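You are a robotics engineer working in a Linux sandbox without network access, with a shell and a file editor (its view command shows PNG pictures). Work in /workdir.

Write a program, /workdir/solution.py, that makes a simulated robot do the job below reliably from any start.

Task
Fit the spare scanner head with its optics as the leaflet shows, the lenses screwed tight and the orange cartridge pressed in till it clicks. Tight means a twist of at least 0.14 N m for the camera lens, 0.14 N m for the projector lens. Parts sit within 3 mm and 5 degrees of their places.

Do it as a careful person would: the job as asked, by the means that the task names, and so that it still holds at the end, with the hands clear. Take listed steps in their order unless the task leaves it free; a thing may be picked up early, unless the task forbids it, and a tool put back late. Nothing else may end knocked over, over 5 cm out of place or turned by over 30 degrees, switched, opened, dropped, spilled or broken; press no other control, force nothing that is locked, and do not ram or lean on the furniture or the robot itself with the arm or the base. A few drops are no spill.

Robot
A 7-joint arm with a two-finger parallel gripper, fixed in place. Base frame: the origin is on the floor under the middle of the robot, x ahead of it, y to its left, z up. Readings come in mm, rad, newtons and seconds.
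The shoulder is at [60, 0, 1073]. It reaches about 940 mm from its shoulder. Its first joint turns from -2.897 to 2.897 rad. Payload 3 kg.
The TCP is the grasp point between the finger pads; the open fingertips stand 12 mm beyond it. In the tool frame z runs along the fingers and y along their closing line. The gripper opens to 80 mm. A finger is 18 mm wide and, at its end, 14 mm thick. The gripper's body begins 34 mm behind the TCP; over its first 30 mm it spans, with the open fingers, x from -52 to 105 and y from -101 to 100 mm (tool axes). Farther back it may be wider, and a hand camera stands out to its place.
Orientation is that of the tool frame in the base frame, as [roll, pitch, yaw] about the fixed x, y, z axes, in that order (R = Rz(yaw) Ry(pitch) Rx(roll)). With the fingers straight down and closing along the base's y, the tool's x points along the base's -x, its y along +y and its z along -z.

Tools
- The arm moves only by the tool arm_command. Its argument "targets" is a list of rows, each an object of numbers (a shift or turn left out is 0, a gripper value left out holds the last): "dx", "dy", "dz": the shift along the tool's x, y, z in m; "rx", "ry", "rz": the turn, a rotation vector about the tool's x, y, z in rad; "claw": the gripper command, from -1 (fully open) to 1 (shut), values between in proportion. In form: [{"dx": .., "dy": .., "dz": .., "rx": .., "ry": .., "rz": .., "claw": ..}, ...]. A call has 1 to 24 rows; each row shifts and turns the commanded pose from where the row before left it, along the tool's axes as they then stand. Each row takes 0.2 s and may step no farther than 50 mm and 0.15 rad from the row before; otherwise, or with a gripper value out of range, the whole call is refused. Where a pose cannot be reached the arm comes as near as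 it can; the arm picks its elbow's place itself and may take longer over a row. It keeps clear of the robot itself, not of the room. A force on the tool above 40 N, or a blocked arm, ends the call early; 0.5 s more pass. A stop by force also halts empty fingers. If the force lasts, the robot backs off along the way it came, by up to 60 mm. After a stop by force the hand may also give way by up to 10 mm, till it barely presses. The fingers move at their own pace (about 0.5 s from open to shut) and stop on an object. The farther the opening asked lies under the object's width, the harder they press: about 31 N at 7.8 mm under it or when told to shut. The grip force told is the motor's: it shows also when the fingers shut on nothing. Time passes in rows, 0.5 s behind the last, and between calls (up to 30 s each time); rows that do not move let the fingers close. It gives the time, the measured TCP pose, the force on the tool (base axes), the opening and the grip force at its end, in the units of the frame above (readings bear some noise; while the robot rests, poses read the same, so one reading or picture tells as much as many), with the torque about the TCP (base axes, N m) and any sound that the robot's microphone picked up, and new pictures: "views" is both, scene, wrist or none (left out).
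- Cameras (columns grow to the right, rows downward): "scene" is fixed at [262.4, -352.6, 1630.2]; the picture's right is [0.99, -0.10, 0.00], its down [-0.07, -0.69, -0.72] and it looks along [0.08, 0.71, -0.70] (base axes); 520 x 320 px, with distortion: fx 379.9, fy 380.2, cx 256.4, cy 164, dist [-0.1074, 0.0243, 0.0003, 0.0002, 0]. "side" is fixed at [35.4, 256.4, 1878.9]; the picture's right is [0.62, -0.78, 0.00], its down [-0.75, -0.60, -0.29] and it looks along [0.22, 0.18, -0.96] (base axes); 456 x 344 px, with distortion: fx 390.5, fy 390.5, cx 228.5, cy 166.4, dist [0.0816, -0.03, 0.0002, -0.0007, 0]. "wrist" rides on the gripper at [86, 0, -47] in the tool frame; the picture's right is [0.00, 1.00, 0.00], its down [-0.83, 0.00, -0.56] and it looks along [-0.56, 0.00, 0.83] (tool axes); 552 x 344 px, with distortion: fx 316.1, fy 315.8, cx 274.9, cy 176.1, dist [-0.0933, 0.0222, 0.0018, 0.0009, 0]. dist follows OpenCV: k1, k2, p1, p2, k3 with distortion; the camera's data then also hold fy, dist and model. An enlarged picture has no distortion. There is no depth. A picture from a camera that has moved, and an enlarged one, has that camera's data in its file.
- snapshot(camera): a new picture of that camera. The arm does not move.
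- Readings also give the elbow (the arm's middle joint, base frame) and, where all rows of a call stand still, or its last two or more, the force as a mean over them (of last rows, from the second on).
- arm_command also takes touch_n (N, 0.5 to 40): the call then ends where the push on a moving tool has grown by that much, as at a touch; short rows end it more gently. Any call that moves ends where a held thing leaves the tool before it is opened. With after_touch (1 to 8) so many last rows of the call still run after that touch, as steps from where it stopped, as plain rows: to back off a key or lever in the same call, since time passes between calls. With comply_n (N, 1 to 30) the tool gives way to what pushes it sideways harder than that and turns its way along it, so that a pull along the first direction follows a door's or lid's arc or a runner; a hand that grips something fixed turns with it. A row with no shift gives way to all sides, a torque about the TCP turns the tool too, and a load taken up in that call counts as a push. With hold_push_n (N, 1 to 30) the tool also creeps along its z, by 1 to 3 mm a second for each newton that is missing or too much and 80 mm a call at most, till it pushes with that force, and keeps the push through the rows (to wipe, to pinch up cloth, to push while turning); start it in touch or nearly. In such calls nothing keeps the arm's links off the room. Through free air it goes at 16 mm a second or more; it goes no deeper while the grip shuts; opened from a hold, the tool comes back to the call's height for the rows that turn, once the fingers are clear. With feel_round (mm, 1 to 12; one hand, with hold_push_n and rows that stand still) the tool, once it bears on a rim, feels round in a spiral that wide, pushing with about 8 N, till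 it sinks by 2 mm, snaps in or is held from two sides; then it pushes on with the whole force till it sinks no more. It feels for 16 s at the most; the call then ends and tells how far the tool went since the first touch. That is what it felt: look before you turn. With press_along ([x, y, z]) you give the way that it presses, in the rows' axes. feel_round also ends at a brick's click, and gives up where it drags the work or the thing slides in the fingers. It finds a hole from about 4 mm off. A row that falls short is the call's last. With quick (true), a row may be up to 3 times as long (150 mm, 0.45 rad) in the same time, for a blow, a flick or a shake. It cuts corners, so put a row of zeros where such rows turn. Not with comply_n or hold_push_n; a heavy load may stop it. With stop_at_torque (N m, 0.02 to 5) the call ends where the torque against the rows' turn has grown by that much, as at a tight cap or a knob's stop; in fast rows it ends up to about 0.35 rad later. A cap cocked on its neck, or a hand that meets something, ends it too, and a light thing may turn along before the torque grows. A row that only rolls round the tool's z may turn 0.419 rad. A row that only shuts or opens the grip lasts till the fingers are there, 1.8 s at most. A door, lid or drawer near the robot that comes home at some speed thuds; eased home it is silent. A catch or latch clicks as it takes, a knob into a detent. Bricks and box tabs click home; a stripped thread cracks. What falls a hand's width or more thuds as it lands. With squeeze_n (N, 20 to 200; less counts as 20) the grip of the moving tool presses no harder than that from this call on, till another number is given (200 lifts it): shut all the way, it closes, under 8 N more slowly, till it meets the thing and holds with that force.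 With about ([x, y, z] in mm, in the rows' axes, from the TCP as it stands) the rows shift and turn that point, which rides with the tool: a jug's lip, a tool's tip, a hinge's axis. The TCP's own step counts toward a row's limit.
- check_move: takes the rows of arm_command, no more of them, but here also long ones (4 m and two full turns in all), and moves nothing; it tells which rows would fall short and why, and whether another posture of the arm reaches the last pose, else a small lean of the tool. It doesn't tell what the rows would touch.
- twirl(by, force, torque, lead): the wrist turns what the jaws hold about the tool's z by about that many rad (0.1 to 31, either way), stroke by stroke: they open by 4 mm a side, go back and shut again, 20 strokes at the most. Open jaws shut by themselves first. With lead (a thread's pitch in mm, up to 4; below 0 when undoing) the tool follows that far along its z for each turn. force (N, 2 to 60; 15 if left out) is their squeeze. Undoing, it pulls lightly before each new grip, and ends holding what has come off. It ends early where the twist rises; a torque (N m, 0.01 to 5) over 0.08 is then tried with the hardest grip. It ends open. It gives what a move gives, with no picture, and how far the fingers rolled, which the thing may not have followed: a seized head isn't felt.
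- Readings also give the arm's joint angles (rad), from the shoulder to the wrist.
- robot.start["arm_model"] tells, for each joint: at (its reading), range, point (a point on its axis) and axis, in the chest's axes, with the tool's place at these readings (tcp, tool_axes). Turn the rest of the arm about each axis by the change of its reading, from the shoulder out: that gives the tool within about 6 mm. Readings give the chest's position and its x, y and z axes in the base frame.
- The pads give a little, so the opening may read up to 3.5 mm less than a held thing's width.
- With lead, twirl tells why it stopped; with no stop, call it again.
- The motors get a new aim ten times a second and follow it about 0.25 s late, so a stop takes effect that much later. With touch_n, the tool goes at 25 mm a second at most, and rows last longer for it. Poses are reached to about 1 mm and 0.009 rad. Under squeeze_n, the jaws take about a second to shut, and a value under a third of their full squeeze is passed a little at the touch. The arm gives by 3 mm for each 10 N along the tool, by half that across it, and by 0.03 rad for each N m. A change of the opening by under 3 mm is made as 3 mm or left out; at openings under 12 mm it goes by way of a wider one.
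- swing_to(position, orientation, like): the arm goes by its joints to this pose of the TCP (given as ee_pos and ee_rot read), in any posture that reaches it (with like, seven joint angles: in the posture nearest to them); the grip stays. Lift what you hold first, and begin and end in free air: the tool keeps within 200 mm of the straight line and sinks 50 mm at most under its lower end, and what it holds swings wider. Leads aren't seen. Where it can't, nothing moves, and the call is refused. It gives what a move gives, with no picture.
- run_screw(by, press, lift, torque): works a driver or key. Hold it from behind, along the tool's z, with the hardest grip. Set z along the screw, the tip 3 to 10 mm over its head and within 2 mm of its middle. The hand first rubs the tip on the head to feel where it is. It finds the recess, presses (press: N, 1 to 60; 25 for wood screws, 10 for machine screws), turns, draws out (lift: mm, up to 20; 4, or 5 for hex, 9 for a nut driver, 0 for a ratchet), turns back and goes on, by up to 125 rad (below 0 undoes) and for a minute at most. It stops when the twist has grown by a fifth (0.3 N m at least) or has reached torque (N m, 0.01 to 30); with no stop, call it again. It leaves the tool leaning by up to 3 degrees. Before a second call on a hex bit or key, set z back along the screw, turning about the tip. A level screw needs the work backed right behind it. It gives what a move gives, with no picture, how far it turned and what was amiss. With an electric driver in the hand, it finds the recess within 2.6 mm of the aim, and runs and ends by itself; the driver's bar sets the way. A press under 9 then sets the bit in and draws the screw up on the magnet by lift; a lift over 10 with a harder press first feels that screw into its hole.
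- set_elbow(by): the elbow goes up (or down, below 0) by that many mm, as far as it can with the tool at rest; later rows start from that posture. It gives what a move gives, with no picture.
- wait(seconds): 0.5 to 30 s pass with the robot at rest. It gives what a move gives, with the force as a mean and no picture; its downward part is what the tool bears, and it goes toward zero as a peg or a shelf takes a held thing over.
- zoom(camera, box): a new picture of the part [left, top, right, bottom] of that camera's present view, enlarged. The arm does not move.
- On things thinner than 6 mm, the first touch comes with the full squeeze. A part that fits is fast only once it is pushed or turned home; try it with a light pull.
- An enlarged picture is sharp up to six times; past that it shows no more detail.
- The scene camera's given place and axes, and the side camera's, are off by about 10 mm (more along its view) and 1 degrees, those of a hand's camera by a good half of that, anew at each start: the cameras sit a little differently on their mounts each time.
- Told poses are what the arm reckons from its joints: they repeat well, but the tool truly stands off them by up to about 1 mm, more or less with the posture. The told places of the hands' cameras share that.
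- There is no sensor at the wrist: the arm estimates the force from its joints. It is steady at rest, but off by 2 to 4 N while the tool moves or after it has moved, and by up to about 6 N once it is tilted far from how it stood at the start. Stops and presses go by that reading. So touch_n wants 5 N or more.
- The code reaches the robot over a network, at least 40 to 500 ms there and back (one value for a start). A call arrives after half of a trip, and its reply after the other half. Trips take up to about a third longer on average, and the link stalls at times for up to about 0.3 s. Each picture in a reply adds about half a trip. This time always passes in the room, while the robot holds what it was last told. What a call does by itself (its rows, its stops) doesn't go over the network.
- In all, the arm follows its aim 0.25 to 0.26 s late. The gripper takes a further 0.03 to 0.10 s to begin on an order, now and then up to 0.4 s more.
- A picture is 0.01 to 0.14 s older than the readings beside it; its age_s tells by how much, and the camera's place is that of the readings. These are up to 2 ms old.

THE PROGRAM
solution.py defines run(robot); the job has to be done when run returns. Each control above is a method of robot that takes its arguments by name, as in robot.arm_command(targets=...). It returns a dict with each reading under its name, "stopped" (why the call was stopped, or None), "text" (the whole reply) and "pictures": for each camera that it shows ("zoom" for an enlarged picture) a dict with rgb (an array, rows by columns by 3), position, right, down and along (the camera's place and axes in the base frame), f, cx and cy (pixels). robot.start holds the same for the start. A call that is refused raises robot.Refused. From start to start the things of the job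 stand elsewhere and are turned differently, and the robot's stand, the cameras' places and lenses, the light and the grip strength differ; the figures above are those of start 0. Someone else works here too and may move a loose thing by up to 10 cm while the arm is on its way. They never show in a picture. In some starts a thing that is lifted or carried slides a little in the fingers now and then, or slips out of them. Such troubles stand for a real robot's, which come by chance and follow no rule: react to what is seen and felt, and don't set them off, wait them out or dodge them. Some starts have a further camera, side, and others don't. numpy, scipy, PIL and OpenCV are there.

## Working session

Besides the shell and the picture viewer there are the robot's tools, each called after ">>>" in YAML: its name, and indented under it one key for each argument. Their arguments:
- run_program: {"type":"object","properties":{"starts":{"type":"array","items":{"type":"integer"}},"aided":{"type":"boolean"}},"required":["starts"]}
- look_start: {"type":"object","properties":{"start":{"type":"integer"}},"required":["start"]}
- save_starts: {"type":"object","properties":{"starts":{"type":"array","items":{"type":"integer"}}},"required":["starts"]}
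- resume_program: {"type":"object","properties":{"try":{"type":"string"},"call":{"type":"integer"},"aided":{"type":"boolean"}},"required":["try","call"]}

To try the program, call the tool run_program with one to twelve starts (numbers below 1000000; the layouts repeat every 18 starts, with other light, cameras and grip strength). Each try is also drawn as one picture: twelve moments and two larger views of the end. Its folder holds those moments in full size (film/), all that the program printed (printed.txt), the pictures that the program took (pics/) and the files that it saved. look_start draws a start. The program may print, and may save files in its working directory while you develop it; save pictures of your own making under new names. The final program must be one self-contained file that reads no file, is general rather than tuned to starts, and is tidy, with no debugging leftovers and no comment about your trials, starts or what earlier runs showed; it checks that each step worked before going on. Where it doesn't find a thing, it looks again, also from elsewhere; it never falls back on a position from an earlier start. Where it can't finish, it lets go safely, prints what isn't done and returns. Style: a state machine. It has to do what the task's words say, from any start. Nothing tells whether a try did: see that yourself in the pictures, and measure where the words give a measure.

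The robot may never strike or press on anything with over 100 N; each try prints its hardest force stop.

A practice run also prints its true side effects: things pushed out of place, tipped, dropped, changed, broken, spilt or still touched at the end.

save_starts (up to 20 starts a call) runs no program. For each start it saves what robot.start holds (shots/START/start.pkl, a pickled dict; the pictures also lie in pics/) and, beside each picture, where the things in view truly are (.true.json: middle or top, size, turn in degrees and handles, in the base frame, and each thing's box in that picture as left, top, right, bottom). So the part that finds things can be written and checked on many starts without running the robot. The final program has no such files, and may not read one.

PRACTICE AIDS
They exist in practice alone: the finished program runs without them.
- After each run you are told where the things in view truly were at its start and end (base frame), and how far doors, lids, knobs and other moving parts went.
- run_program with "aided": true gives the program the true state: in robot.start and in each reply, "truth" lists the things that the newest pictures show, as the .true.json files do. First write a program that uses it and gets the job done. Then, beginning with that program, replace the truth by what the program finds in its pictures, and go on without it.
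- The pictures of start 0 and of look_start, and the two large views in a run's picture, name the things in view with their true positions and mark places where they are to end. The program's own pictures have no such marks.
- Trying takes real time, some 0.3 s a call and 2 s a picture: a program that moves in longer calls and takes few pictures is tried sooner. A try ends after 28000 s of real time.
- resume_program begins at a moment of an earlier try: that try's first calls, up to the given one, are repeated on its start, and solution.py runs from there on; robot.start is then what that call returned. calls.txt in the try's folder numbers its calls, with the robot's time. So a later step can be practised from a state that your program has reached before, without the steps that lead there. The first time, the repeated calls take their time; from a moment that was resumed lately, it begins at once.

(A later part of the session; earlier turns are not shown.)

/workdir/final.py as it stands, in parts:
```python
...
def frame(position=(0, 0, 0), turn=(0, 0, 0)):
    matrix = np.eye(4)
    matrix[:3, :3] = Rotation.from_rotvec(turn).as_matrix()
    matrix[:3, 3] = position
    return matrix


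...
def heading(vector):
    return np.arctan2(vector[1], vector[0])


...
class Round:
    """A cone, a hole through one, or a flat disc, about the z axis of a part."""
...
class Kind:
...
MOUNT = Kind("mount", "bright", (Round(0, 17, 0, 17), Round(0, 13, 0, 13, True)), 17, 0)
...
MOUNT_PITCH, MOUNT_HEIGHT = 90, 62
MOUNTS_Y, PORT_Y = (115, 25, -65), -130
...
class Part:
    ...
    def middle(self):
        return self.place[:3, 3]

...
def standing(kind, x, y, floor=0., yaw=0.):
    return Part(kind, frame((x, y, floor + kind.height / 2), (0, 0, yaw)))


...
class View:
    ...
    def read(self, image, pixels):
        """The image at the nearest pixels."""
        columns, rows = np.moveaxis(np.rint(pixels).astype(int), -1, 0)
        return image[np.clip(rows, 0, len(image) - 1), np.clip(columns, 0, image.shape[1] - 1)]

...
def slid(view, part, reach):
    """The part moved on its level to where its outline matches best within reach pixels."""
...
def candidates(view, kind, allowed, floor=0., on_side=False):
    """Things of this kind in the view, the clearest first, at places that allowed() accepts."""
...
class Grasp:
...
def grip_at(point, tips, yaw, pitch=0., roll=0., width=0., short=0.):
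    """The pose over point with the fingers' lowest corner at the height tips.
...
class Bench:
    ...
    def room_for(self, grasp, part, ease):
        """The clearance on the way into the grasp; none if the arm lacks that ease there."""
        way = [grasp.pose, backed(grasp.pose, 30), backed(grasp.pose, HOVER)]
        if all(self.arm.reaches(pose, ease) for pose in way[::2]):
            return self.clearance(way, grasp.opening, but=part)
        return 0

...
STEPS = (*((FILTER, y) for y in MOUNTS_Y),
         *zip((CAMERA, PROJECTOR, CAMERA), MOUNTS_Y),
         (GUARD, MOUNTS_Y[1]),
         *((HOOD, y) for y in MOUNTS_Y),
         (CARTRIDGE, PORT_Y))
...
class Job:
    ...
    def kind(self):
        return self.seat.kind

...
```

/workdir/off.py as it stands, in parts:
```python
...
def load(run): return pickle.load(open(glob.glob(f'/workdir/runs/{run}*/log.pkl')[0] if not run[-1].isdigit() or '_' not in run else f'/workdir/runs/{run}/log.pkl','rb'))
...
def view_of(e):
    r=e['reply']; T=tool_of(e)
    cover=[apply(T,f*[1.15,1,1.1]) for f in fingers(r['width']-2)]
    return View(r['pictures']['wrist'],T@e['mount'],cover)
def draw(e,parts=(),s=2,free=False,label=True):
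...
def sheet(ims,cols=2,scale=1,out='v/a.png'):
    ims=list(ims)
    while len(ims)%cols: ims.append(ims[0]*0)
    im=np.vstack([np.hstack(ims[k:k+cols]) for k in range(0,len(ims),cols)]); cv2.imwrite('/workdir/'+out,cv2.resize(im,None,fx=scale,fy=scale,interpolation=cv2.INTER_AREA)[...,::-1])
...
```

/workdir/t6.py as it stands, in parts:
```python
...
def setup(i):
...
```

```bash
cd /workdir && cat > t13.py <<'E'
from off import *
ROW=Kind("mounts","bright",tuple(Round(0,r,0,r,r<15,o) for o in (-90,0,90) for r in (17,13)),17,0)
def mount_row(view):
    guesses=[standing(ROW,0,MOUNTS_Y[1],MOUNT_HEIGHT,yaw) for yaw in np.linspace(-.2,.2,17)]
    for reach in (40,8):
        guesses=[slid(view,g,reach) for g in guesses]
    return max(guesses,key=lambda p:p.support)
ims=[]
for run in sys.argv[1:]:
    L=load(run); fin=L[-1]['bench']
    for e in L:
        if e['state']=='find_head' and 'wrist' in e['reply']['pictures'] and 'ee_pos' in e['reply']:
            t=time.time(); v=view_of(e); p=mount_row(v); true=inv(e['bench'])@fin@frame((0,25,62))
            print(run,e['n'],'score %.2f'%p.support,p.middle[:2],'%.3f'%heading(p.place[:,0]),'| true',true[:3,3],'%.3f'%heading(true[:,0]),'%.1fs'%(time.time()-t))
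            if '27' in run: ims.append(draw(e,[p]))
sheet(ims[:2],1)
E
python3 t13.py $(cd runs; ls -d 014* 015* 016*)
```

```text
014_start0 3 score 0.96 [32.65 15.6 ] -0.025 | true [27.85 20.25 62.03] -0.015 1.6s
014_start3 3 score 0.63 [-2.3 36.4] 0.000 | true [-0.15 38.42 61.64] 0.001 1.5s
014_start4 3 score 0.42 [ 2.28 23.27] 0.000 | true [ 7.14 24.15 63.06] 0.006 1.6s
014_start7 3 score 0.53 [-8.89 10.34] 0.025 | true [-10.87   9.52  61.82] 0.019 1.5s
015_start1 3 score 0.91 [ 0.06 35.47] 0.000 | true [-3.55 42.08 62.4 ] -0.007 1.5s
015_start10 3 score 0.97 [-5.62 -1.11] 0.025 | true [-3.82 -5.04 62.48] 0.018 1.5s
015_start11 3 score 0.81 [ 0.02 28.51] 0.000 | true [ 2.59 25.73 63.17] 0.005 1.5s
015_start14 3 score 0.66 [ 6.89 26.83] 0.000 | true [ 1.59 31.04 62.23] -0.015 1.4s
015_start15 3 score 0.97 [-0.   24.12] 0.000 | true [-0.69 21.84 62.12] 0.009 1.5s
015_start16 3 score 0.88 [-1.08 16.27] 0.000 | true [-3.12 17.8  62.04] 0.009 1.5s
015_start17 3 score 0.44 [ 1.14 24.09] 0.000 | true [ 7.26 21.56 61.18] 0.006 1.5s
015_start2 3 score 0.93 [-6.75 40.54] 0.000 | true [-5.96 36.94 62.04] -0.002 1.6s
015_start5 3 score 0.48 [-19.59  23.25] 0.000 | true [-15.94  23.22  62.18] 0.006 1.6s
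015_start5 25 score 0.50 [-17.42  40.3 ] -0.025 | true [-14.09  41.02  62.18] -0.005 1.5s
015_start5 47 score 0.49 [-4.49 27.62] 0.000 | true [-1.18 27.   62.18] 0.002 1.7s
015_start5 69 score 0.48 [-4.48 30.24] 0.000 | true [-1.56 29.56 62.18] 0.004 1.6s
015_start6 3 score 0.83 [15.19 18.59] 0.025 | true [20.64 19.54 61.69] 0.014 1.7s
016_start20 3 score 0.98 [ 1.14 38.23] 0.000 | true [ 1.14 40.59 61.35] 0.008 1.6s
016_start23 3 score 0.50 [ 9.19 31.27] 0.000 | true [ 6.9  25.69 62.49] 0.001 1.5s
016_start26 3 score 0.98 [-3.41 34.56] -0.025 | true [-6.82 33.54 62.21] -0.007 1.6s
016_start27 3 score 0.32 [-15.27  42.93] -0.100 | true [-2.58 24.7  62.  ] 0.020 1.3s
016_start27 9 score 0.34 [10.35 30.43] -0.125 | true [-1.82  0.14 62.  ] -0.015 1.4s
016_start27 15 score 0.34 [ 2.28 25.01] -0.100 | true [-9.86 -5.62 62.  ] 0.010 1.4s
016_start27 21 score 0.34 [ 9.17 53.64] -0.100 | true [-2.74 24.33 62.  ] 0.017 1.4s
016_start27 27 score 0.33 [-15.25  30.19] 0.150 | true [-2.41  0.25 62.  ] -0.014 1.5s
016_start27 33 score 0.34 [ 4.57 24.14] -0.125 | true [-9.7 -5.9 62. ] 0.005 1.4s
016_start27 39 score 0.34 [-14.23  52.31] 0.175 | true [-0. 25. 62.] 0.000 1.4s
016_start29 3 score 0.74 [22.49 24.02] 0.025 | true [18.13 21.02 62.01] 0.008 1.5s
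016_start30 3 score 0.42 [10.41 33.93] 0.000 | true [ 9.83 28.98 62.12] 0.007 1.4s
016_start31 3 score 0.63 [-21.55  35.05] 0.025 | true [-19.5   36.56  62.37] 0.017 1.4s
016_start32 3 score 0.98 [24.91 35.09] 0.000 | true [24.77 34.08 60.65] -0.014 1.5s
016_start34 3 score 0.97 [-4.49 18.08] 0.000 | true [-1.69 23.46 61.96] 0.004 1.4s
016_start36 3 score 0.88 [ 8.05 30.36] 0.000 | true [ 4.22 38.82 62.23] -0.006 1.5s
016_start39 3 score 0.97 [-7.76 24.2 ] 0.025 | true [-11.78  26.74  61.77] 0.030 1.5s
016_start40 3 score 0.91 [ 1.14 18.82] 0.025 | true [-1.98 14.5  62.42] 0.007 1.4s
```

View /workdir/v/a.png

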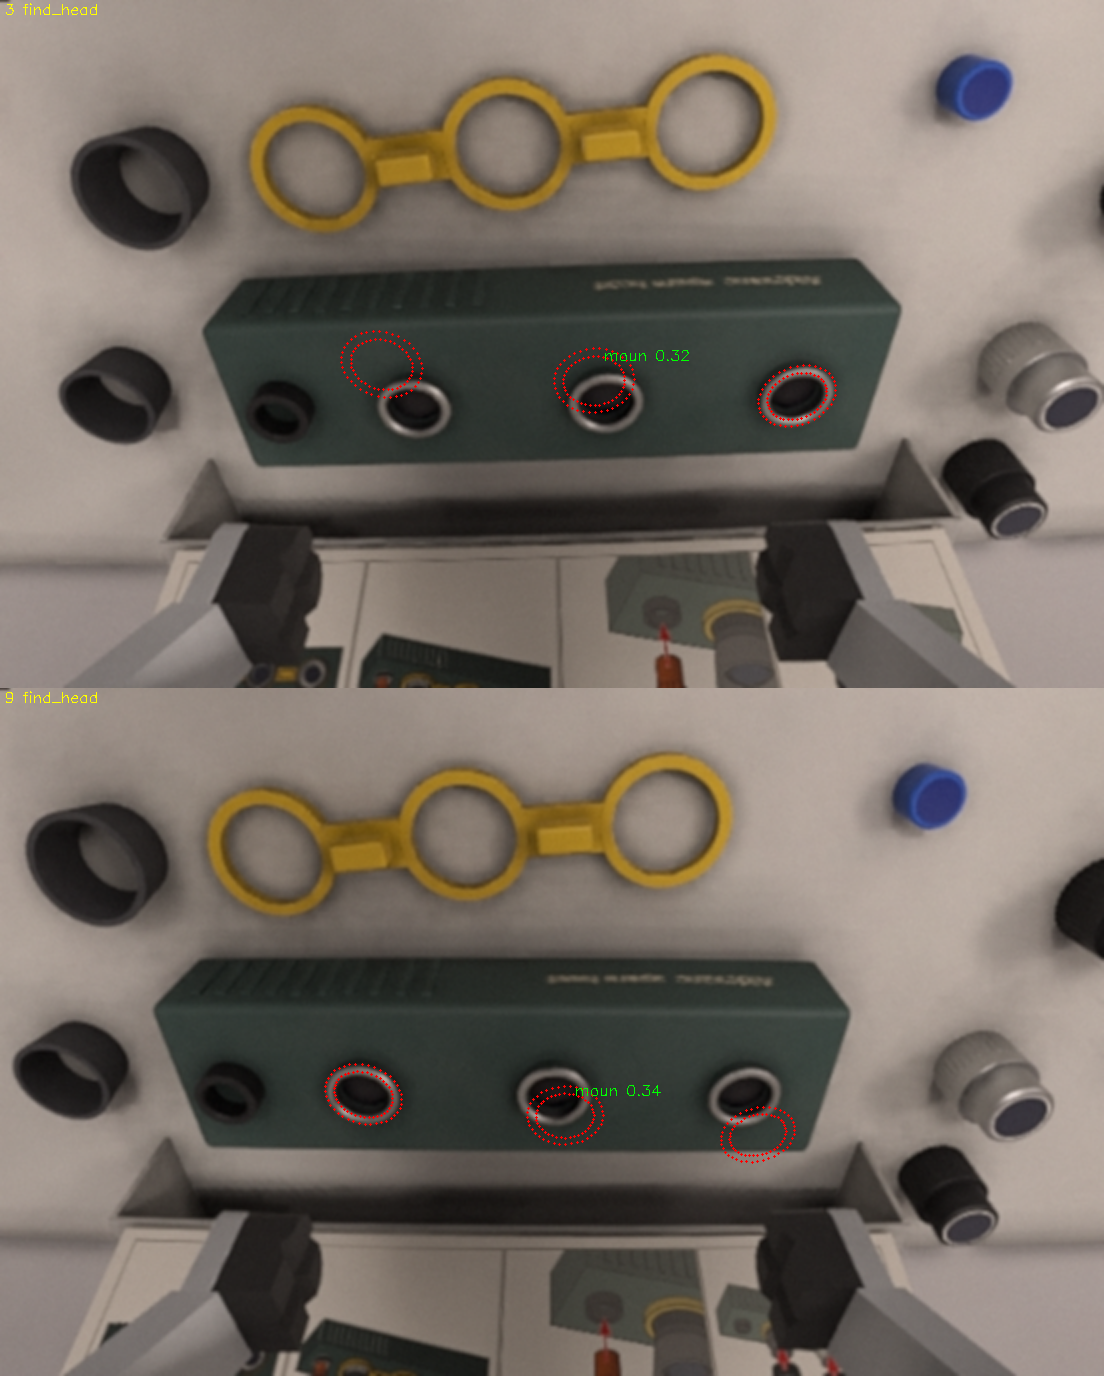

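```bash
cd /workdir && cat > t13.py <<'E'
from off import *
ROW=Kind("mounts","bright",tuple(Round(0,r,0,r,r<15,o) for o in (-90,0,90) for r in (17,13)),17,0)
def mount_row(view):
    guess=standing(MOUNT,0,0)
    best=None
    guesses=[standing(ROW,0,MOUNTS_Y[1],MOUNT_HEIGHT+dz,yaw) for yaw in np.linspace(-.1,.1,7) for dz in range(-32,33,8)]
    for reach in (40,8):
        guesses=sorted((slid(view,g,reach) for g in guesses),key=lambda p:-p.support)[:8]
    return guesses[0]
for run in sys.argv[1:]:
    L=load(run); fin=L[-1]['bench']; m0=L[0]['mount']; m1=L[-1]['mount']
    for e in L[:1]:
            t=time.time(); v=view_of(e); p=mount_row(v); true=inv(e['bench'])@fin@frame((0,25,62))
            c=candidates(v,MOUNT,lambda s:np.abs(s[:,0])<110,MOUNT_HEIGHT)
            print(run,'score %.2f'%p.support,p.middle,'%.3f'%heading(p.place[:,0]),'%.1fs'%(time.time()-t),'cam err',(inv(m0)@m1)[:3,3].round(1),[(round(float(q.support),2),int(q.middle[1])) for q in c])
E
python3 t13.py $(cd runs; ls -d 014* 015* 016*)
```

```text
014_start0 score 0.64 [40.87 14.27 54.  ] -0.033 6.0s cam err [ 7.5 -5.2 -3.8] [(1.0, -73), (1.0, 105), (1.0, 15)]
014_start3 score 0.96 [ 4.58 36.85 54.  ] 0.000 6.2s cam err [ 1.8  3.4 -6.9] [(1.0, 35), (0.99, 123), (0.96, -51)]
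014_start4 score 0.96 [ 9.3  25.05 54.  ] 0.000 6.1s cam err [  2.    1.6 -11. ] [(0.95, 110), (0.89, 24), (0.74, -61)]
014_start7 score 0.93 [-16.21   9.28  70.  ] 0.000 5.6s cam err [-1.3 -0.4  8.8] [(1.0, 102), (1.0, -84), (1.0, 8)]
015_start1 score 0.91 [ 0.06 35.47 62.  ] 0.000 5.9s cam err [ 4.3 -1.1  1.5] [(1.0, 126), (1.0, 36), (1.0, -55)]
015_start10 score 0.97 [-5.62 -1.11 62.  ] 0.033 5.7s cam err [-1.8  0.5  2.7] [(1.0, 89), (1.0, -91), (1.0, -1)]
015_start11 score 0.84 [ 6.97 28.62 54.  ] 0.000 5.8s cam err [-3.2  5.7 -6.1] [(1.0, 28), (1.0, 116), (0.97, -60)]
015_start14 score 0.96 [ 0.  25.9 70. ] 0.000 5.2s cam err [ 4.5 -3.   4.5] [(1.0, 118), (0.99, -66), (0.97, 25)]
015_start15 score 0.97 [-0.   24.12 62.  ] 0.000 5.8s cam err [-1.3 -0.   2.4] [(1.0, 115), (1.0, 24), (1.0, -66)]
015_start16 score 0.88 [-1.08 16.27 62.  ] 0.000 5.2s cam err [ 1.3 -1.9 -6. ] [(1.0, 16), (1.0, 104), (0.97, -72)]
015_start17 score 0.98 [ 8.14 25.87 54.  ] 0.000 5.5s cam err [-4.4  2.9 -7.8] [(0.95, 25), (0.93, 112), (0.91, -60)]
015_start2 score 0.93 [-6.75 40.54 62.  ] 0.000 5.1s cam err [-1.1 -1.  -3.2] [(1.0, -48), (0.99, 128), (0.97, 39)]
015_start5 score 0.47 [-32.09  24.11  78.  ] 0.000 5.5s cam err [-1.4  5.8 11.6] [(0.99, 22), (0.99, -71), (0.91, 115)]
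015_start6 score 0.79 [22.76 18.31 54.  ] 0.033 5.2s cam err [ 2.8  2.4 -2.5] [(1.0, 107), (1.0, 18), (1.0, -69)]
016_start20 score 0.98 [ 1.14 38.23 62.  ] 0.000 4.9s cam err [ 1.7 -1.1  1.5] [(1.0, 128), (1.0, 38), (1.0, -52)]
016_start23 score 0.98 [ 2.23 32.75 70.  ] 0.000 5.3s cam err [-4.4  0.4  7.7] [(1.0, -60), (0.99, 32), (0.95, 125)]
016_start26 score 0.96 [-3.41 34.56 62.  ] -0.033 6.1s cam err [-0.4 -3.4 -2.2] [(1.0, 34), (1.0, 124), (1.0, -55)]
016_start27 score 0.97 [ 9.57 50.29 46.  ] 0.033 5.9s cam err [ 0.  0. -0.] []
016_start29 score 0.73 [22.5  24.94 62.  ] 0.000 5.8s cam err [-4.1 -3.5  3.6] [(1.0, -67), (1.0, 24), (1.0, 116)]
016_start30 score 0.96 [17.77 32.42 54.  ] 0.000 5.6s cam err [ -6.5  -0.6 -12.7] [(1.0, -54), (0.9, 118), (0.89, 32)]
016_start31 score 0.92 [-14.37  34.58  54.  ] 0.033 5.7s cam err [ 0.5 -1.3 -7.5] [(1.0, -53), (0.97, 121), (0.96, 34)]
016_start32 score 0.55 [32.81 36.41 54.  ] 0.000 5.8s cam err [ 0.6 -0.4 -0.1] [(1.0, 124), (1.0, 34), (1.0, -54)]
016_start34 score 0.97 [-4.49 18.08 62.  ] 0.000 5.5s cam err [8.2 2.1 0.3] [(1.0, 17), (1.0, 107), (1.0, -71)]
016_start36 score 0.92 [15.31 30.56 54.  ] 0.000 5.8s cam err [10.6 -4.  -7.7] [(1.0, 30), (1.0, -58), (1.0, 118)]
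016_start39 score 0.96 [-7.76 24.2  62.  ] 0.033 5.8s cam err [ 4.4 -2.9 -1. ] [(1.0, -66), (1.0, 23), (1.0, 114)]
016_start40 score 0.83 [ 1.14 18.82 62.  ] 0.000 5.6s cam err [-2.3 -2.7 -5.9] [(1.0, 18), (1.0, -69), (1.0, 107)]
```

```bash
cd /workdir && ls runs/016_start20; cat t1.py | head -30; for r in runs/016*; do echo $r; grep -A2 "stop_at_torque': 0.4}" $r/trace.txt | grep -v "^--" | awk '{printf "%s %s %s %s | ", $3,$8,$14,$15; if ($15 ~ /^w4[678]/) print ""}' ; done 2>/dev/null | head -60
```

```text
calls.txt
film
film.png
log.pkl
pics
printed.txt
solution.py
trace.txt
from off import *
for run in sys.argv[1:]:
    L=load(run); last={}
    print(run)
    for e in L:
        for t in e['reply'].get('truth',[]):
            if t['name'] in('leaflet','spare scanner head'):
                c=np.array(t['centre'])
                if t['name'] not in last or norm(c-last[t['name']])>0.35:
                    print('  ',e['n'],e['state'],e['step'],t['name'],c,t.get('yaw'),t.get('tilt')); last[t['name']]=c
runs/016_start20
n23 0.609 Tz0.0 w37.5 | n6 0.509 Tz0.42 w37.2 | n1 0.492 Tz0.0 w48.3 | 
n23 0.590 Tz-0.17 w37.5 | n6 0.494 Tz0.47 w37.5 | n1 0.476 Tz0.05 w48.3 | 
n23 0.553 Tz0.01 w37.5 | n6 0.459 Tz0.9 w37.5 | n1 0.439 Tz0.14 w48.6 | 
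runs/016_start23
n23 0.649 Tz-0.26 w36.9 | n6 0.565 Tz0.86 w37.2 | n1 0.539 Tz0.03 w48.0 | 
n23 0.581 Tz-0.39 w36.9 | n6 0.493 Tz0.45 w37.5 | n1 0.468 Tz-0.31 w48.4 | 
runs/016_start26
n23 0.579 Tz-0.05 w37.4 | n6 0.481 Tz0.61 w37.7 | n1 0.464 Tz0.06 w47.6 | 
n23 0.582 Tz-0.04 w37.2 | n6 0.488 Tz0.74 w37.4 | n1 0.471 Tz0.15 w48.4 | 
n23 0.476 Tz-0.13 w36.9 | n6 0.382 Tz0.81 w37.4 | n1 0.365 Tz0.17 w48.4 | 
runs/016_start27
runs/016_start29
n23 0.569 Tz-0.02 w37.4 | n6 0.481 Tz0.73 w37.4 | n1 0.455 Tz0.14 w48.4 | 
n23 0.608 Tz0.01 w37.1 | n6 0.531 Tz1.13 w37.1 | n1 0.495 Tz0.04 w48.0 | 
runs/016_start30
n23 0.582 Tz-0.14 w37.5 | n6 0.479 Tz0.46 w37.5 | n1 0.461 Tz0.03 w48.4 | 
n23 0.577 Tz-0.08 w37.8 | n6 0.479 Tz0.42 w37.5 | n1 0.462 Tz-0.07 w47.6 | 
n23 0.587 Tz-0.03 w37.0 | n6 0.489 Tz0.52 w37.5 | n1 0.468 Tz0.08 w48.4 | 
runs/016_start31
n23 0.376 Tz-0.2 w37.1 | n6 0.290 Tz0.82 w37.1 | n1 0.264 Tz0.01 w48.2 | 
n23 0.721 Tz-0.25 w37.1 | n6 0.620 Tz0.17 w37.1 | n1 0.611 Tz0.01 w48.2 | 
n23 1.166 Tz-0.16 w37.4 | n6 1.073 Tz0.49 w37.4 | n1 1.051 Tz-0.11 w48.2 | 
n23 0.559 Tz-0.07 w37.4 | n6 0.456 Tz0.42 w37.1 | n1 0.447 Tz0.12 w47.9 | 
runs/016_start32
n23 0.534 Tz-0.33 w37.8 | n6 0.429 Tz0.24 w37.4 | n1 0.420 Tz-0.2 w48.3 | 
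runs/016_start34
n23 0.453 Tz-0.09 w36.8 | n6 0.367 Tz0.99 w37.2 | n1 0.341 Tz0.14 w48.0 | 
n23 0.561 Tz-0.23 w37.2 | n6 0.467 Tz0.57 w37.2 | n1 0.448 Tz-0.05 w48.4 | 
n23 0.579 Tz-0.12 w37.2 | n6 0.472 Tz0.27 w36.8 | n1 0.463 Tz-0.08 w48.0 | 
runs/016_start36
runs/016_start39
n23 0.564 Tz-0.27 w37.4 | n6 0.465 Tz0.57 w37.4 | n1 0.447 Tz0.01 w48.3 | 
n23 0.575 Tz-0.15 w37.1 | n6 0.491 Tz1.17 w37.1 | n1 0.465 Tz-0.1 w47.9 | 
n23 0.716 Tz-0.29 w37.1 | n6 0.610 Tz0.3 w37.1 | n1 0.601 Tz0.03 w48.3 | 
runs/016_start40
n23 0.579 Tz-0.22 w37.0 | n6 0.490 Tz0.64 w37.0 | n1 0.469 Tz-0.21 w47.9 | 
n23 0.607 Tz0.0 w37.0 | n6 0.512 Tz0.61 w37.5 | n1 0.486 Tz-0.08 w48.2 | 
n23 0.331 Tz-0.16 w37.2 | n6 0.237 Tz0.66 w37.5 | n1 0.210 Tz0.0 w48.4 | 
```

```bash
cd /workdir && python3 t1.py 016_start20 016_start26 016_start29 016_start30 016_start31 016_start34 016_start39 016_start40 | cut -c1-120; grep -n "step 3" -A12 runs/016_start32/trace.txt | sed -n 30,75p | cut -c1-190
```

```text
016_start20
   3 find_head 0 spare scanner head [484. 506. 773.] -45.0 0
   3 find_head 0 leaflet [584. 605. 958.] -45.0 0
   325 sight 6 spare scanner head [484. 505. 773.] -45.0 0
016_start26
   3 find_head 0 leaflet [619. 570. 958.] -45.0 0
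   3 find_head 0 spare scanner head [520. 470. 773.] -45.0 0
016_start29
   3 find_head 0 spare scanner head [449. 470. 773.] -45.0 0
   3 find_head 0 leaflet [548. 570. 958.] -45.0 0
   263 survey 5 leaflet [550. 570. 958.] -45.0 0
016_start30
   3 find_head 0 spare scanner head [484. 435. 773.] -45.0 0
   3 find_head 0 leaflet [584. 534. 958.] -45.0 0
016_start31
   3 find_head 0 leaflet [619. 499. 958.] -45.0 0
   3 find_head 0 spare scanner head [520. 400. 773.] -45.0 0
   54 inspect 0 spare scanner head [519. 399. 773.] -45.0 0
   184 sight 4 spare scanner head [519. 400. 773.] -45.0 0
016_start34
   3 find_head 0 spare scanner head [ 364. -414.  773.] -135.0 0
   3 find_head 0 leaflet [ 464. -513.  958.] -135.0 0
   162 sight 4 spare scanner head [ 364. -413.  773.] -135.0 0
   366 sight 9 leaflet [ 464. -514.  958.] -135.0 0
016_start39
   3 find_head 0 leaflet [691. -35. 958.] -90.0 0
   3 find_head 0 spare scanner head [550. -35. 773.] -90.0 0
016_start40
   3 find_head 0 spare scanner head [343. 435. 773.] -45.0 0
   3 find_head 0 leaflet [442. 534. 958.] -45.0 0
   250 set_down 5 spare scanner head [341. 432. 773.] -46.0 0
   330 sight 6 spare scanner head [341. 434. 773.] -46.0 0
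   387 inspect 6 leaflet [443. 535. 958.] -45.0 0
210-  #130 t209 n1 [0.5 115.5 102.2 | 1.197 0.000 0.000] F[-1.8, -0.6, 0.8] Tz-0.14 w48.3 q7 -0.97   
211-  #131 t210 n1 [-0.4 114.9 101.2 | 1.207 0.000 -0.000] F[-1.9, -0.6, 0.3] Tz-0.11 w48.3 q7 -0.98   
212-  #132 t212 n1 [0.1 114.9 102.1 | 1.207 0.000 -0.000] F[-1.1, 1.8, 2.4] Tz-0.09 w37.4 q7 -0.98   
213-  #133 t214 n6 [0.2 115.1 101.4 | -1.201 -0.002 -0.000] F[-0.7, 3.5, 0.2] Tz-0.03 w37.4 q7 1.18 {'stop_at_torque': 0.45}  
214-  #134 t215 n1 [-0.4 115.1 101.4 | -1.198 -0.002 -0.001] F[-0.1, -0.4, -0.4] Tz-0.14 w48.3 q7 1.18   
215-  #135 t217 n6 [-0.0 115.6 101.4 | 1.212 0.000 0.004] F[-1.9, 0.1, -0.4] Tz-0.15 w48.3 q7 -0.98   
216-  #136 t218 n1 [-0.8 114.9 101.6 | 1.200 -0.000 0.004] F[-2.0, 0.1, -0.1] Tz-0.18 w48.3 q7 -0.97   
217-  #137 t219 n1 [-0.1 114.6 101.7 | 1.200 -0.000 0.002] F[-1.8, 0.1, -0.1] Tz-0.1 w37.4 q7 -0.97   
218-  #138 t221 n6 [-0.2 115.2 101.2 | -1.212 -0.002 0.002] F[-2.5, 4.3, -0.7] Tz0.01 w37.4 q7 1.19 {'stop_at_torque': 0.45}  
219-  #139 t222 n1 [-1.0 114.5 101.0 | -1.204 -0.002 0.002] F[-1.7, 0.5, -1.3] Tz-0.07 w48.3 q7 1.19   
220-  #140 t225 n7 [-0.7 114.8 100.6 | 1.207 0.003 -0.004] F[-1.5, 0.1, -0.4] Tz0.0 w48.3 q7 -0.98   
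221-  #141 t226 n1 [-0.6 114.5 100.8 | 1.199 0.002 -0.004] F[-1.4, 0.4, -0.3] Tz0.08 w48.3 q7 -0.97   
--
256:== next_step step 3 cpu 26
257-  #176 t283 n3 [-0.5 115.0 159.2 | 0.420 0.003 0.002] F[0.0, -0.9, -0.4] Tz-0.13 w48.3 q7 -0.27   
258-== choose step 4 cpu 26
259-  #177 check every row is in reach
260-  #178 t287 n8 [26.6 435.6 159.9 | -0.004 0.003 0.002] F[-0.6, -0.7, 0.0] Tz-0.2 w54.4 q7 0.56   
261-  #179 t288 n1 [27.4 434.7 138.5 | -0.004 0.003 0.001] F[-1.4, 0.8, 0.1] Tz-0.1 w54.4 q7 0.55   
262-== sight step 4 cpu 27
263-  #180 t289 n1 [27.4 434.8 138.6 | -0.004 0.003 0.001] F[-1.3, 0.8, 0.5] Tz-0.12 w54.4 q7 0.55 {'views': 'wrist'}  
264-      truth projector lens [ 26.7 435.3  26.4] 0 
265-   track True 1.0 [0.67 0.31 0.  ]
266-  #181 t291 n2 [27.4 435.7 79.5 | -0.002 0.004 0.001] F[-1.1, -0.9, 0.5] Tz-0.07 w54.4 q7 0.56   
267-  #182 t292 n1 [27.3 435.8 79.3 | -0.004 0.003 -0.001] F[-1.3, -1.0, 0.7] Tz-0.12 w54.4 q7 0.56 {'views': 'wrist'}  
268-      truth projector lens [ 26.7 435.3  26.4] 0 
```

```bash
cd /workdir && cat > t14.py <<'E'
exec(open('/workdir/t6.py').read().split("if __name__")[0])
arm,b,parts=setup(11); part=min(parts,key=lambda p:norm(p.middle[:2]-(134,262))); print(part.kind.name,part.middle,arm.shoulder)
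b.fitted=[standing(k,0,y,k.seat) for k,y in STEPS[:5]]
res=[]
for tips,w,short in ((33,38,0),(33,38,3),(33,38,6),(38,38,0),(38,38,4),(12,46,0),(20,46,0),(20,46,4)):
  res=[]
  for yaw,lean,roll,sp in product(np.arange(-2.8,4.3,.1),(-.38,0,.2,.4,.55,.7,.82,.92,1.0),(0,-.15,.15,-.3,.3),(8,)):
    g=Grasp(grip_at(part.middle,tips,yaw,lean,roll,w,short=short),w,'shift',sp); r=b.room_for(g,part,-.6)
    if r>0: res.append((round(r,1),round(yaw,1),lean,roll,bool(b.room_for(g,part,0))))
  print(tips,w,short,len(res),[tuple(map(float,r)) for r in sorted(res,reverse=True)[:4]],'| no roll',[tuple(map(float,r)) for r in sorted(res,reverse=True) if r[3]==0][:3])
E
time python3 t14.py; grep -n "step 5" -A14 runs/016_start29/trace.txt | sed -n 1,60p | cut -c1-200
```

```text
camera lens [133.64 262.34  25.  ] [-607.19  -57.35  333.  ]
33 38 0 63 [(4.5, 2.0, 1.0, 0.3, 1.0), (3.3, 2.6, 1.0, -0.3, 1.0), (3.3, 2.3, 1.0, 0.0, 1.0), (3.3, 2.2, 0.92, 0.15, 1.0)] | no roll [(3.3, 2.3, 1.0, 0.0, 1.0), (2.2, 2.4, 0.7, 0.0, 1.0), (2.0, 2.4, 0.82, 0.0, 1.0)]
33 38 3 100 [(6.6, 2.0, 1.0, 0.3, 1.0), (5.7, 2.2, 0.92, 0.15, 1.0), (5.5, 2.2, 1.0, 0.15, 1.0), (5.4, 2.1, 1.0, 0.3, 1.0)] | no roll [(5.3, 2.3, 1.0, 0.0, 1.0), (4.2, 2.4, 0.7, 0.0, 1.0), (4.0, 2.4, 1.0, 0.0, 1.0)]
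33 38 6 115 [(8.1, 2.2, 0.92, 0.15, 1.0), (8.0, 2.1, 1.0, 0.3, 1.0), (7.9, 2.2, 1.0, 0.15, 1.0), (7.8, 2.1, 0.92, 0.3, 1.0)] | no roll [(7.3, 2.3, 1.0, 0.0, 1.0), (6.2, 2.4, 0.7, 0.0, 1.0), (6.0, 2.4, 1.0, 0.0, 1.0)]
38 38 0 65 [(4.5, 2.0, 1.0, 0.3, 1.0), (3.4, 2.6, 1.0, -0.3, 1.0), (3.3, 2.3, 1.0, 0.0, 1.0), (3.3, 2.2, 0.92, 0.15, 1.0)] | no roll [(3.3, 2.3, 1.0, 0.0, 1.0), (2.2, 2.4, 0.7, 0.0, 1.0), (2.0, 2.4, 0.82, 0.0, 1.0)]
38 38 4 111 [(7.0, 2.0, 1.0, 0.3, 1.0), (6.5, 2.2, 0.92, 0.15, 1.0), (6.3, 2.2, 1.0, 0.15, 1.0), (6.3, 2.1, 1.0, 0.3, 1.0)] | no roll [(5.9, 2.3, 1.0, 0.0, 1.0), (4.9, 2.4, 0.7, 0.0, 1.0), (4.7, 2.4, 0.82, 0.0, 1.0)]
12 46 0 11 [(2.5, 2.0, 0.92, 0.3, 1.0), (2.0, 2.0, 1.0, 0.3, 1.0), (0.9, 2.3, 1.0, 0.0, 1.0), (0.9, 2.2, 0.82, 0.15, 1.0)] | no roll [(0.9, 2.3, 1.0, 0.0, 1.0), (0.8, 2.3, 0.92, 0.0, 1.0)]
20 46 0 13 [(2.5, 2.0, 0.92, 0.3, 1.0), (2.0, 2.0, 1.0, 0.3, 1.0), (0.9, 2.3, 1.0, 0.0, 1.0), (0.9, 2.2, 0.82, 0.15, 1.0)] | no roll [(0.9, 2.3, 1.0, 0.0, 1.0), (0.8, 2.3, 0.92, 0.0, 1.0)]
20 46 4 49 [(5.7, 2.0, 1.0, 0.3, 1.0), (5.3, 2.0, 0.92, 0.3, 1.0), (4.2, 2.2, 0.82, 0.15, 1.0), (3.9, 2.1, 0.92, 0.3, 1.0)] | no roll [(3.8, 2.3, 1.0, 0.0, 1.0), (3.8, 2.3, 0.92, 0.0, 1.0), (2.2, 2.4, 0.55, 0.0, 1.0)]
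352:== choose step 5 cpu 35
353-  #248 check every row is in reach
354-  #249 t357 n1 [-20.6 25.2 158.3 | 0.495 0.000 0.000] F[-1.2, 1.4, 0.6] Tz0.02 w53.8 q7 -0.33   
355-  #250 t361 n15 [-18.7 323.5 158.7 | 2.317 0.921 -0.001] F[2.1, -1.8, 2.7] Tz0.15 w53.8 q7 -0.94   
356-  #251 t362 n3 [77.6 323.4 158.0 | 2.317 0.916 -0.004] F[1.9, -2.7, 3.4] Tz0.15 w53.8 q7 -1.14   
357-  #252 t363 n2 [78.2 323.8 100.4 | 2.312 0.920 0.004] F[0.1, -0.9, 4.4] Tz0.12 w53.8 q7 -1.09   
358:== sight step 5 cpu 37
359-  #253 t364 n1 [78.2 323.4 100.1 | 2.316 0.918 0.002] F[-1.2, -1.0, 4.3] Tz0.1 w53.8 q7 -1.09 {'views': 'wrist'}  
360-      truth camera lens [134.1 261.8  25. ] 0 
361-   track True 0.72 [-0.47 -0.29  0.  ]
362-  #254 t366 n2 [109.2 288.6 64.0 | 2.324 0.918 -0.004] F[0.2, -1.1, 2.9] Tz0.07 w53.8 q7 -1.12   
363-  #255 t367 n1 [108.9 288.3 63.4 | 2.324 0.918 -0.004] F[0.7, -1.5, 2.3] Tz0.16 w53.8 q7 -1.12 {'views': 'wrist'}  
364-      truth camera lens [134.1 261.8  25. ] 0 
365-   track True 0.63 [-0.38  0.62  0.  ]
366-   target camera lens [133.33 262.51  25.  ] [0. 0. 1.] shift [127.88 268.37  41.93   2.32   0.92   0.  ] 38 16
367:== take step 5 cpu 38
368-  #256 t370 n9 [127.4 268.8 41.5 | 2.324 0.918 -0.004] F[1.8, 0.0, 2.1] Tz0.03 w53.8 q7 -1.15 {'touch_n': 8}  
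369-  #257 t371 n1 [127.3 268.7 41.4 | 2.321 0.925 0.004] F[0.7, -0.8, 3.3] Tz0.12 w0.0 q7 -1.14   
370-   !! Setback('the fingers did not close on the camera lens')
371:== recover step 5 cpu 38
372-  #258 t372 n1 [127.3 268.7 41.3 | 2.321 0.925 0.004] F[0.7, -0.7, 3.4] Tz0.12 w54.2 q7 -1.14   
373-  #259 t374 n3 [94.6 302.7 77.1 | 2.321 0.927 0.004] F[1.1, -1.8, 4.2] Tz0.17 w54.2 q7 -1.09   
374:== survey step 5 cpu 38
375-  #260 check every row is in reach
376-  #261 t376 n5 [95.1 302.5 269.8 | 2.322 0.923 0.002] F[0.0, -0.4, 1.9] Tz-0.02 w54.2 q7 -1.29   
377-  #262 t380 n18 [-105.5 -300.0 270.0 | -0.001 0.152 -0.004] F[-2.2, 0.9, 0.5] Tz0.17 w54.2 q7 -0.43   
378-  #263 t381 n1 [-105.8 -300.0 270.1 | 0.001 0.152 -0.002] F[-2.1, 0.9, 1.9] Tz0.11 w54.2 q7 -0.43 {'views': 'wrist'}  
379-      truth camera lens [155.3 247.6  25. ] 0 
380-  #264 check every row is in reach
381-  #265 t386 n7 [-104.2 -0.9 269.7 | -0.002 0.152 0.002] F[-1.8, 0.1, 0.5] Tz0.02 w54.2 q7 0.10   
382-  #266 t387 n1 [-104.6 0.6 269.6 | -0.002 0.152 0.002] F[-1.2, 0.6, 0.0] Tz0.05 w54.2 q7 0.10   
383-  #267 t388 n1 [-104.6 0.5 269.6 | -0.002 0.152 0.002] F[-1.3, 0.7, 0.0] Tz0.05 w54.2 q7 0.10 {'views': 'wrist'}  
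384-      truth camera lens [155.3 247.6  25. ] 0 
385-  #268 check every row is in reach
386-  #269 t391 n1 [-104.6 0.5 269.6 | -0.002 0.152 0.002] F[-1.1, 0.6, 0.0] Tz0.05 w54.2 q7 0.10   
387-  #270 t393 n7 [-104.5 301.2 270.0 | -0.004 0.152 0.006] F[-0.9, 0.2, -0.7] Tz0.23 w54.2 q7 0.61   
388-  #271 t394 n1 [-105.1 300.5 270.3 | -0.002 0.152 0.002] F[-0.9, 1.0, -0.8] Tz0.18 w54.2 q7 0.61 {'views': 'wrist'}  
--
391:== choose step 5 cpu 43
392-   !! Setback('the camera lens cannot be reached')
393:== recover step 5 cpu 45
394-  #272 t398 n1 [-105.1 300.5 270.3 | -0.002 0.152 0.002] F[-0.9, 0.9, -0.8] Tz0.18 w54.2 q7 0.61   
395:== survey step 5 cpu 45
396-  #273 check every row is in reach
397-  #274 t402 n14 [-104.4 -300.6 268.5 | 0.002 0.148 -0.005] F[0.2, -0.5, -0.2] Tz0.09 w54.2 q7 -0.43   
398-  #275 t402 n1 [-104.4 -300.0 268.6 | -0.000 0.148 -0.004] F[0.2, -0.6, -0.2] Tz0.1 w54.2 q7 -0.43   
399-  #276 t403 n1 [-104.4 -300.0 268.6 | -0.000 0.148 -0.004] F[0.0, -0.4, -0.1] Tz0.1 w54.2 q7 -0.43 {'views': 'wrist'}  
400-      truth camera lens [155.3 247.6  25. ] 0 
401-  #277 check every row is in reach
402-  #278 t406 n1 [-104.4 -299.8 270.0 | -0.000 0.147 -0.004] F[0.4, -0.3, 0.3] Tz0.09 w54.2 q7 -0.43   
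403-  #279 t409 n7 [-105.3 -1.2 269.5 | 0.005 0.147 0.001] F[-3.8, 1.3, 0.5] Tz0.08 w54.2 q7 0.09   
404-  #280 t411 n1 [-105.6 0.2 269.4 | 0.005 0.147 0.001] F[-0.4, 0.4, -1.1] Tz0.02 w54.2 q7 0.10 {'views': 'wrist'}  
405-      truth camera lens [155.3 247.6  25. ] 0 
406-  #281 check every row is in reach
407-  #282 t414 n1 [-105.6 0.0 269.4 | 0.005 0.147 0.001] F[-0.5, 0.4, -0.9] Tz0.02 w54.2 q7 0.09   
408-  #283 t416 n7 [-104.8 299.9 270.6 | 0.003 0.147 0.004] F[-0.2, 0.4, -0.3] Tz0.32 w54.2 q7 0.60   
409-  #284 t417 n1 [-104.9 300.2 270.4 | 0.005 0.147 0.001] F[-0.2, -0.8, 1.4] Tz0.24 w54.2 q7 0.60 {'views': 'wrist'}  
--
412:== choose step 5 cpu 50
413-   !! Setback('the camera lens cannot be reached')
real	0m17.938s
user	0m18.109s
sys	0m0.032s
```

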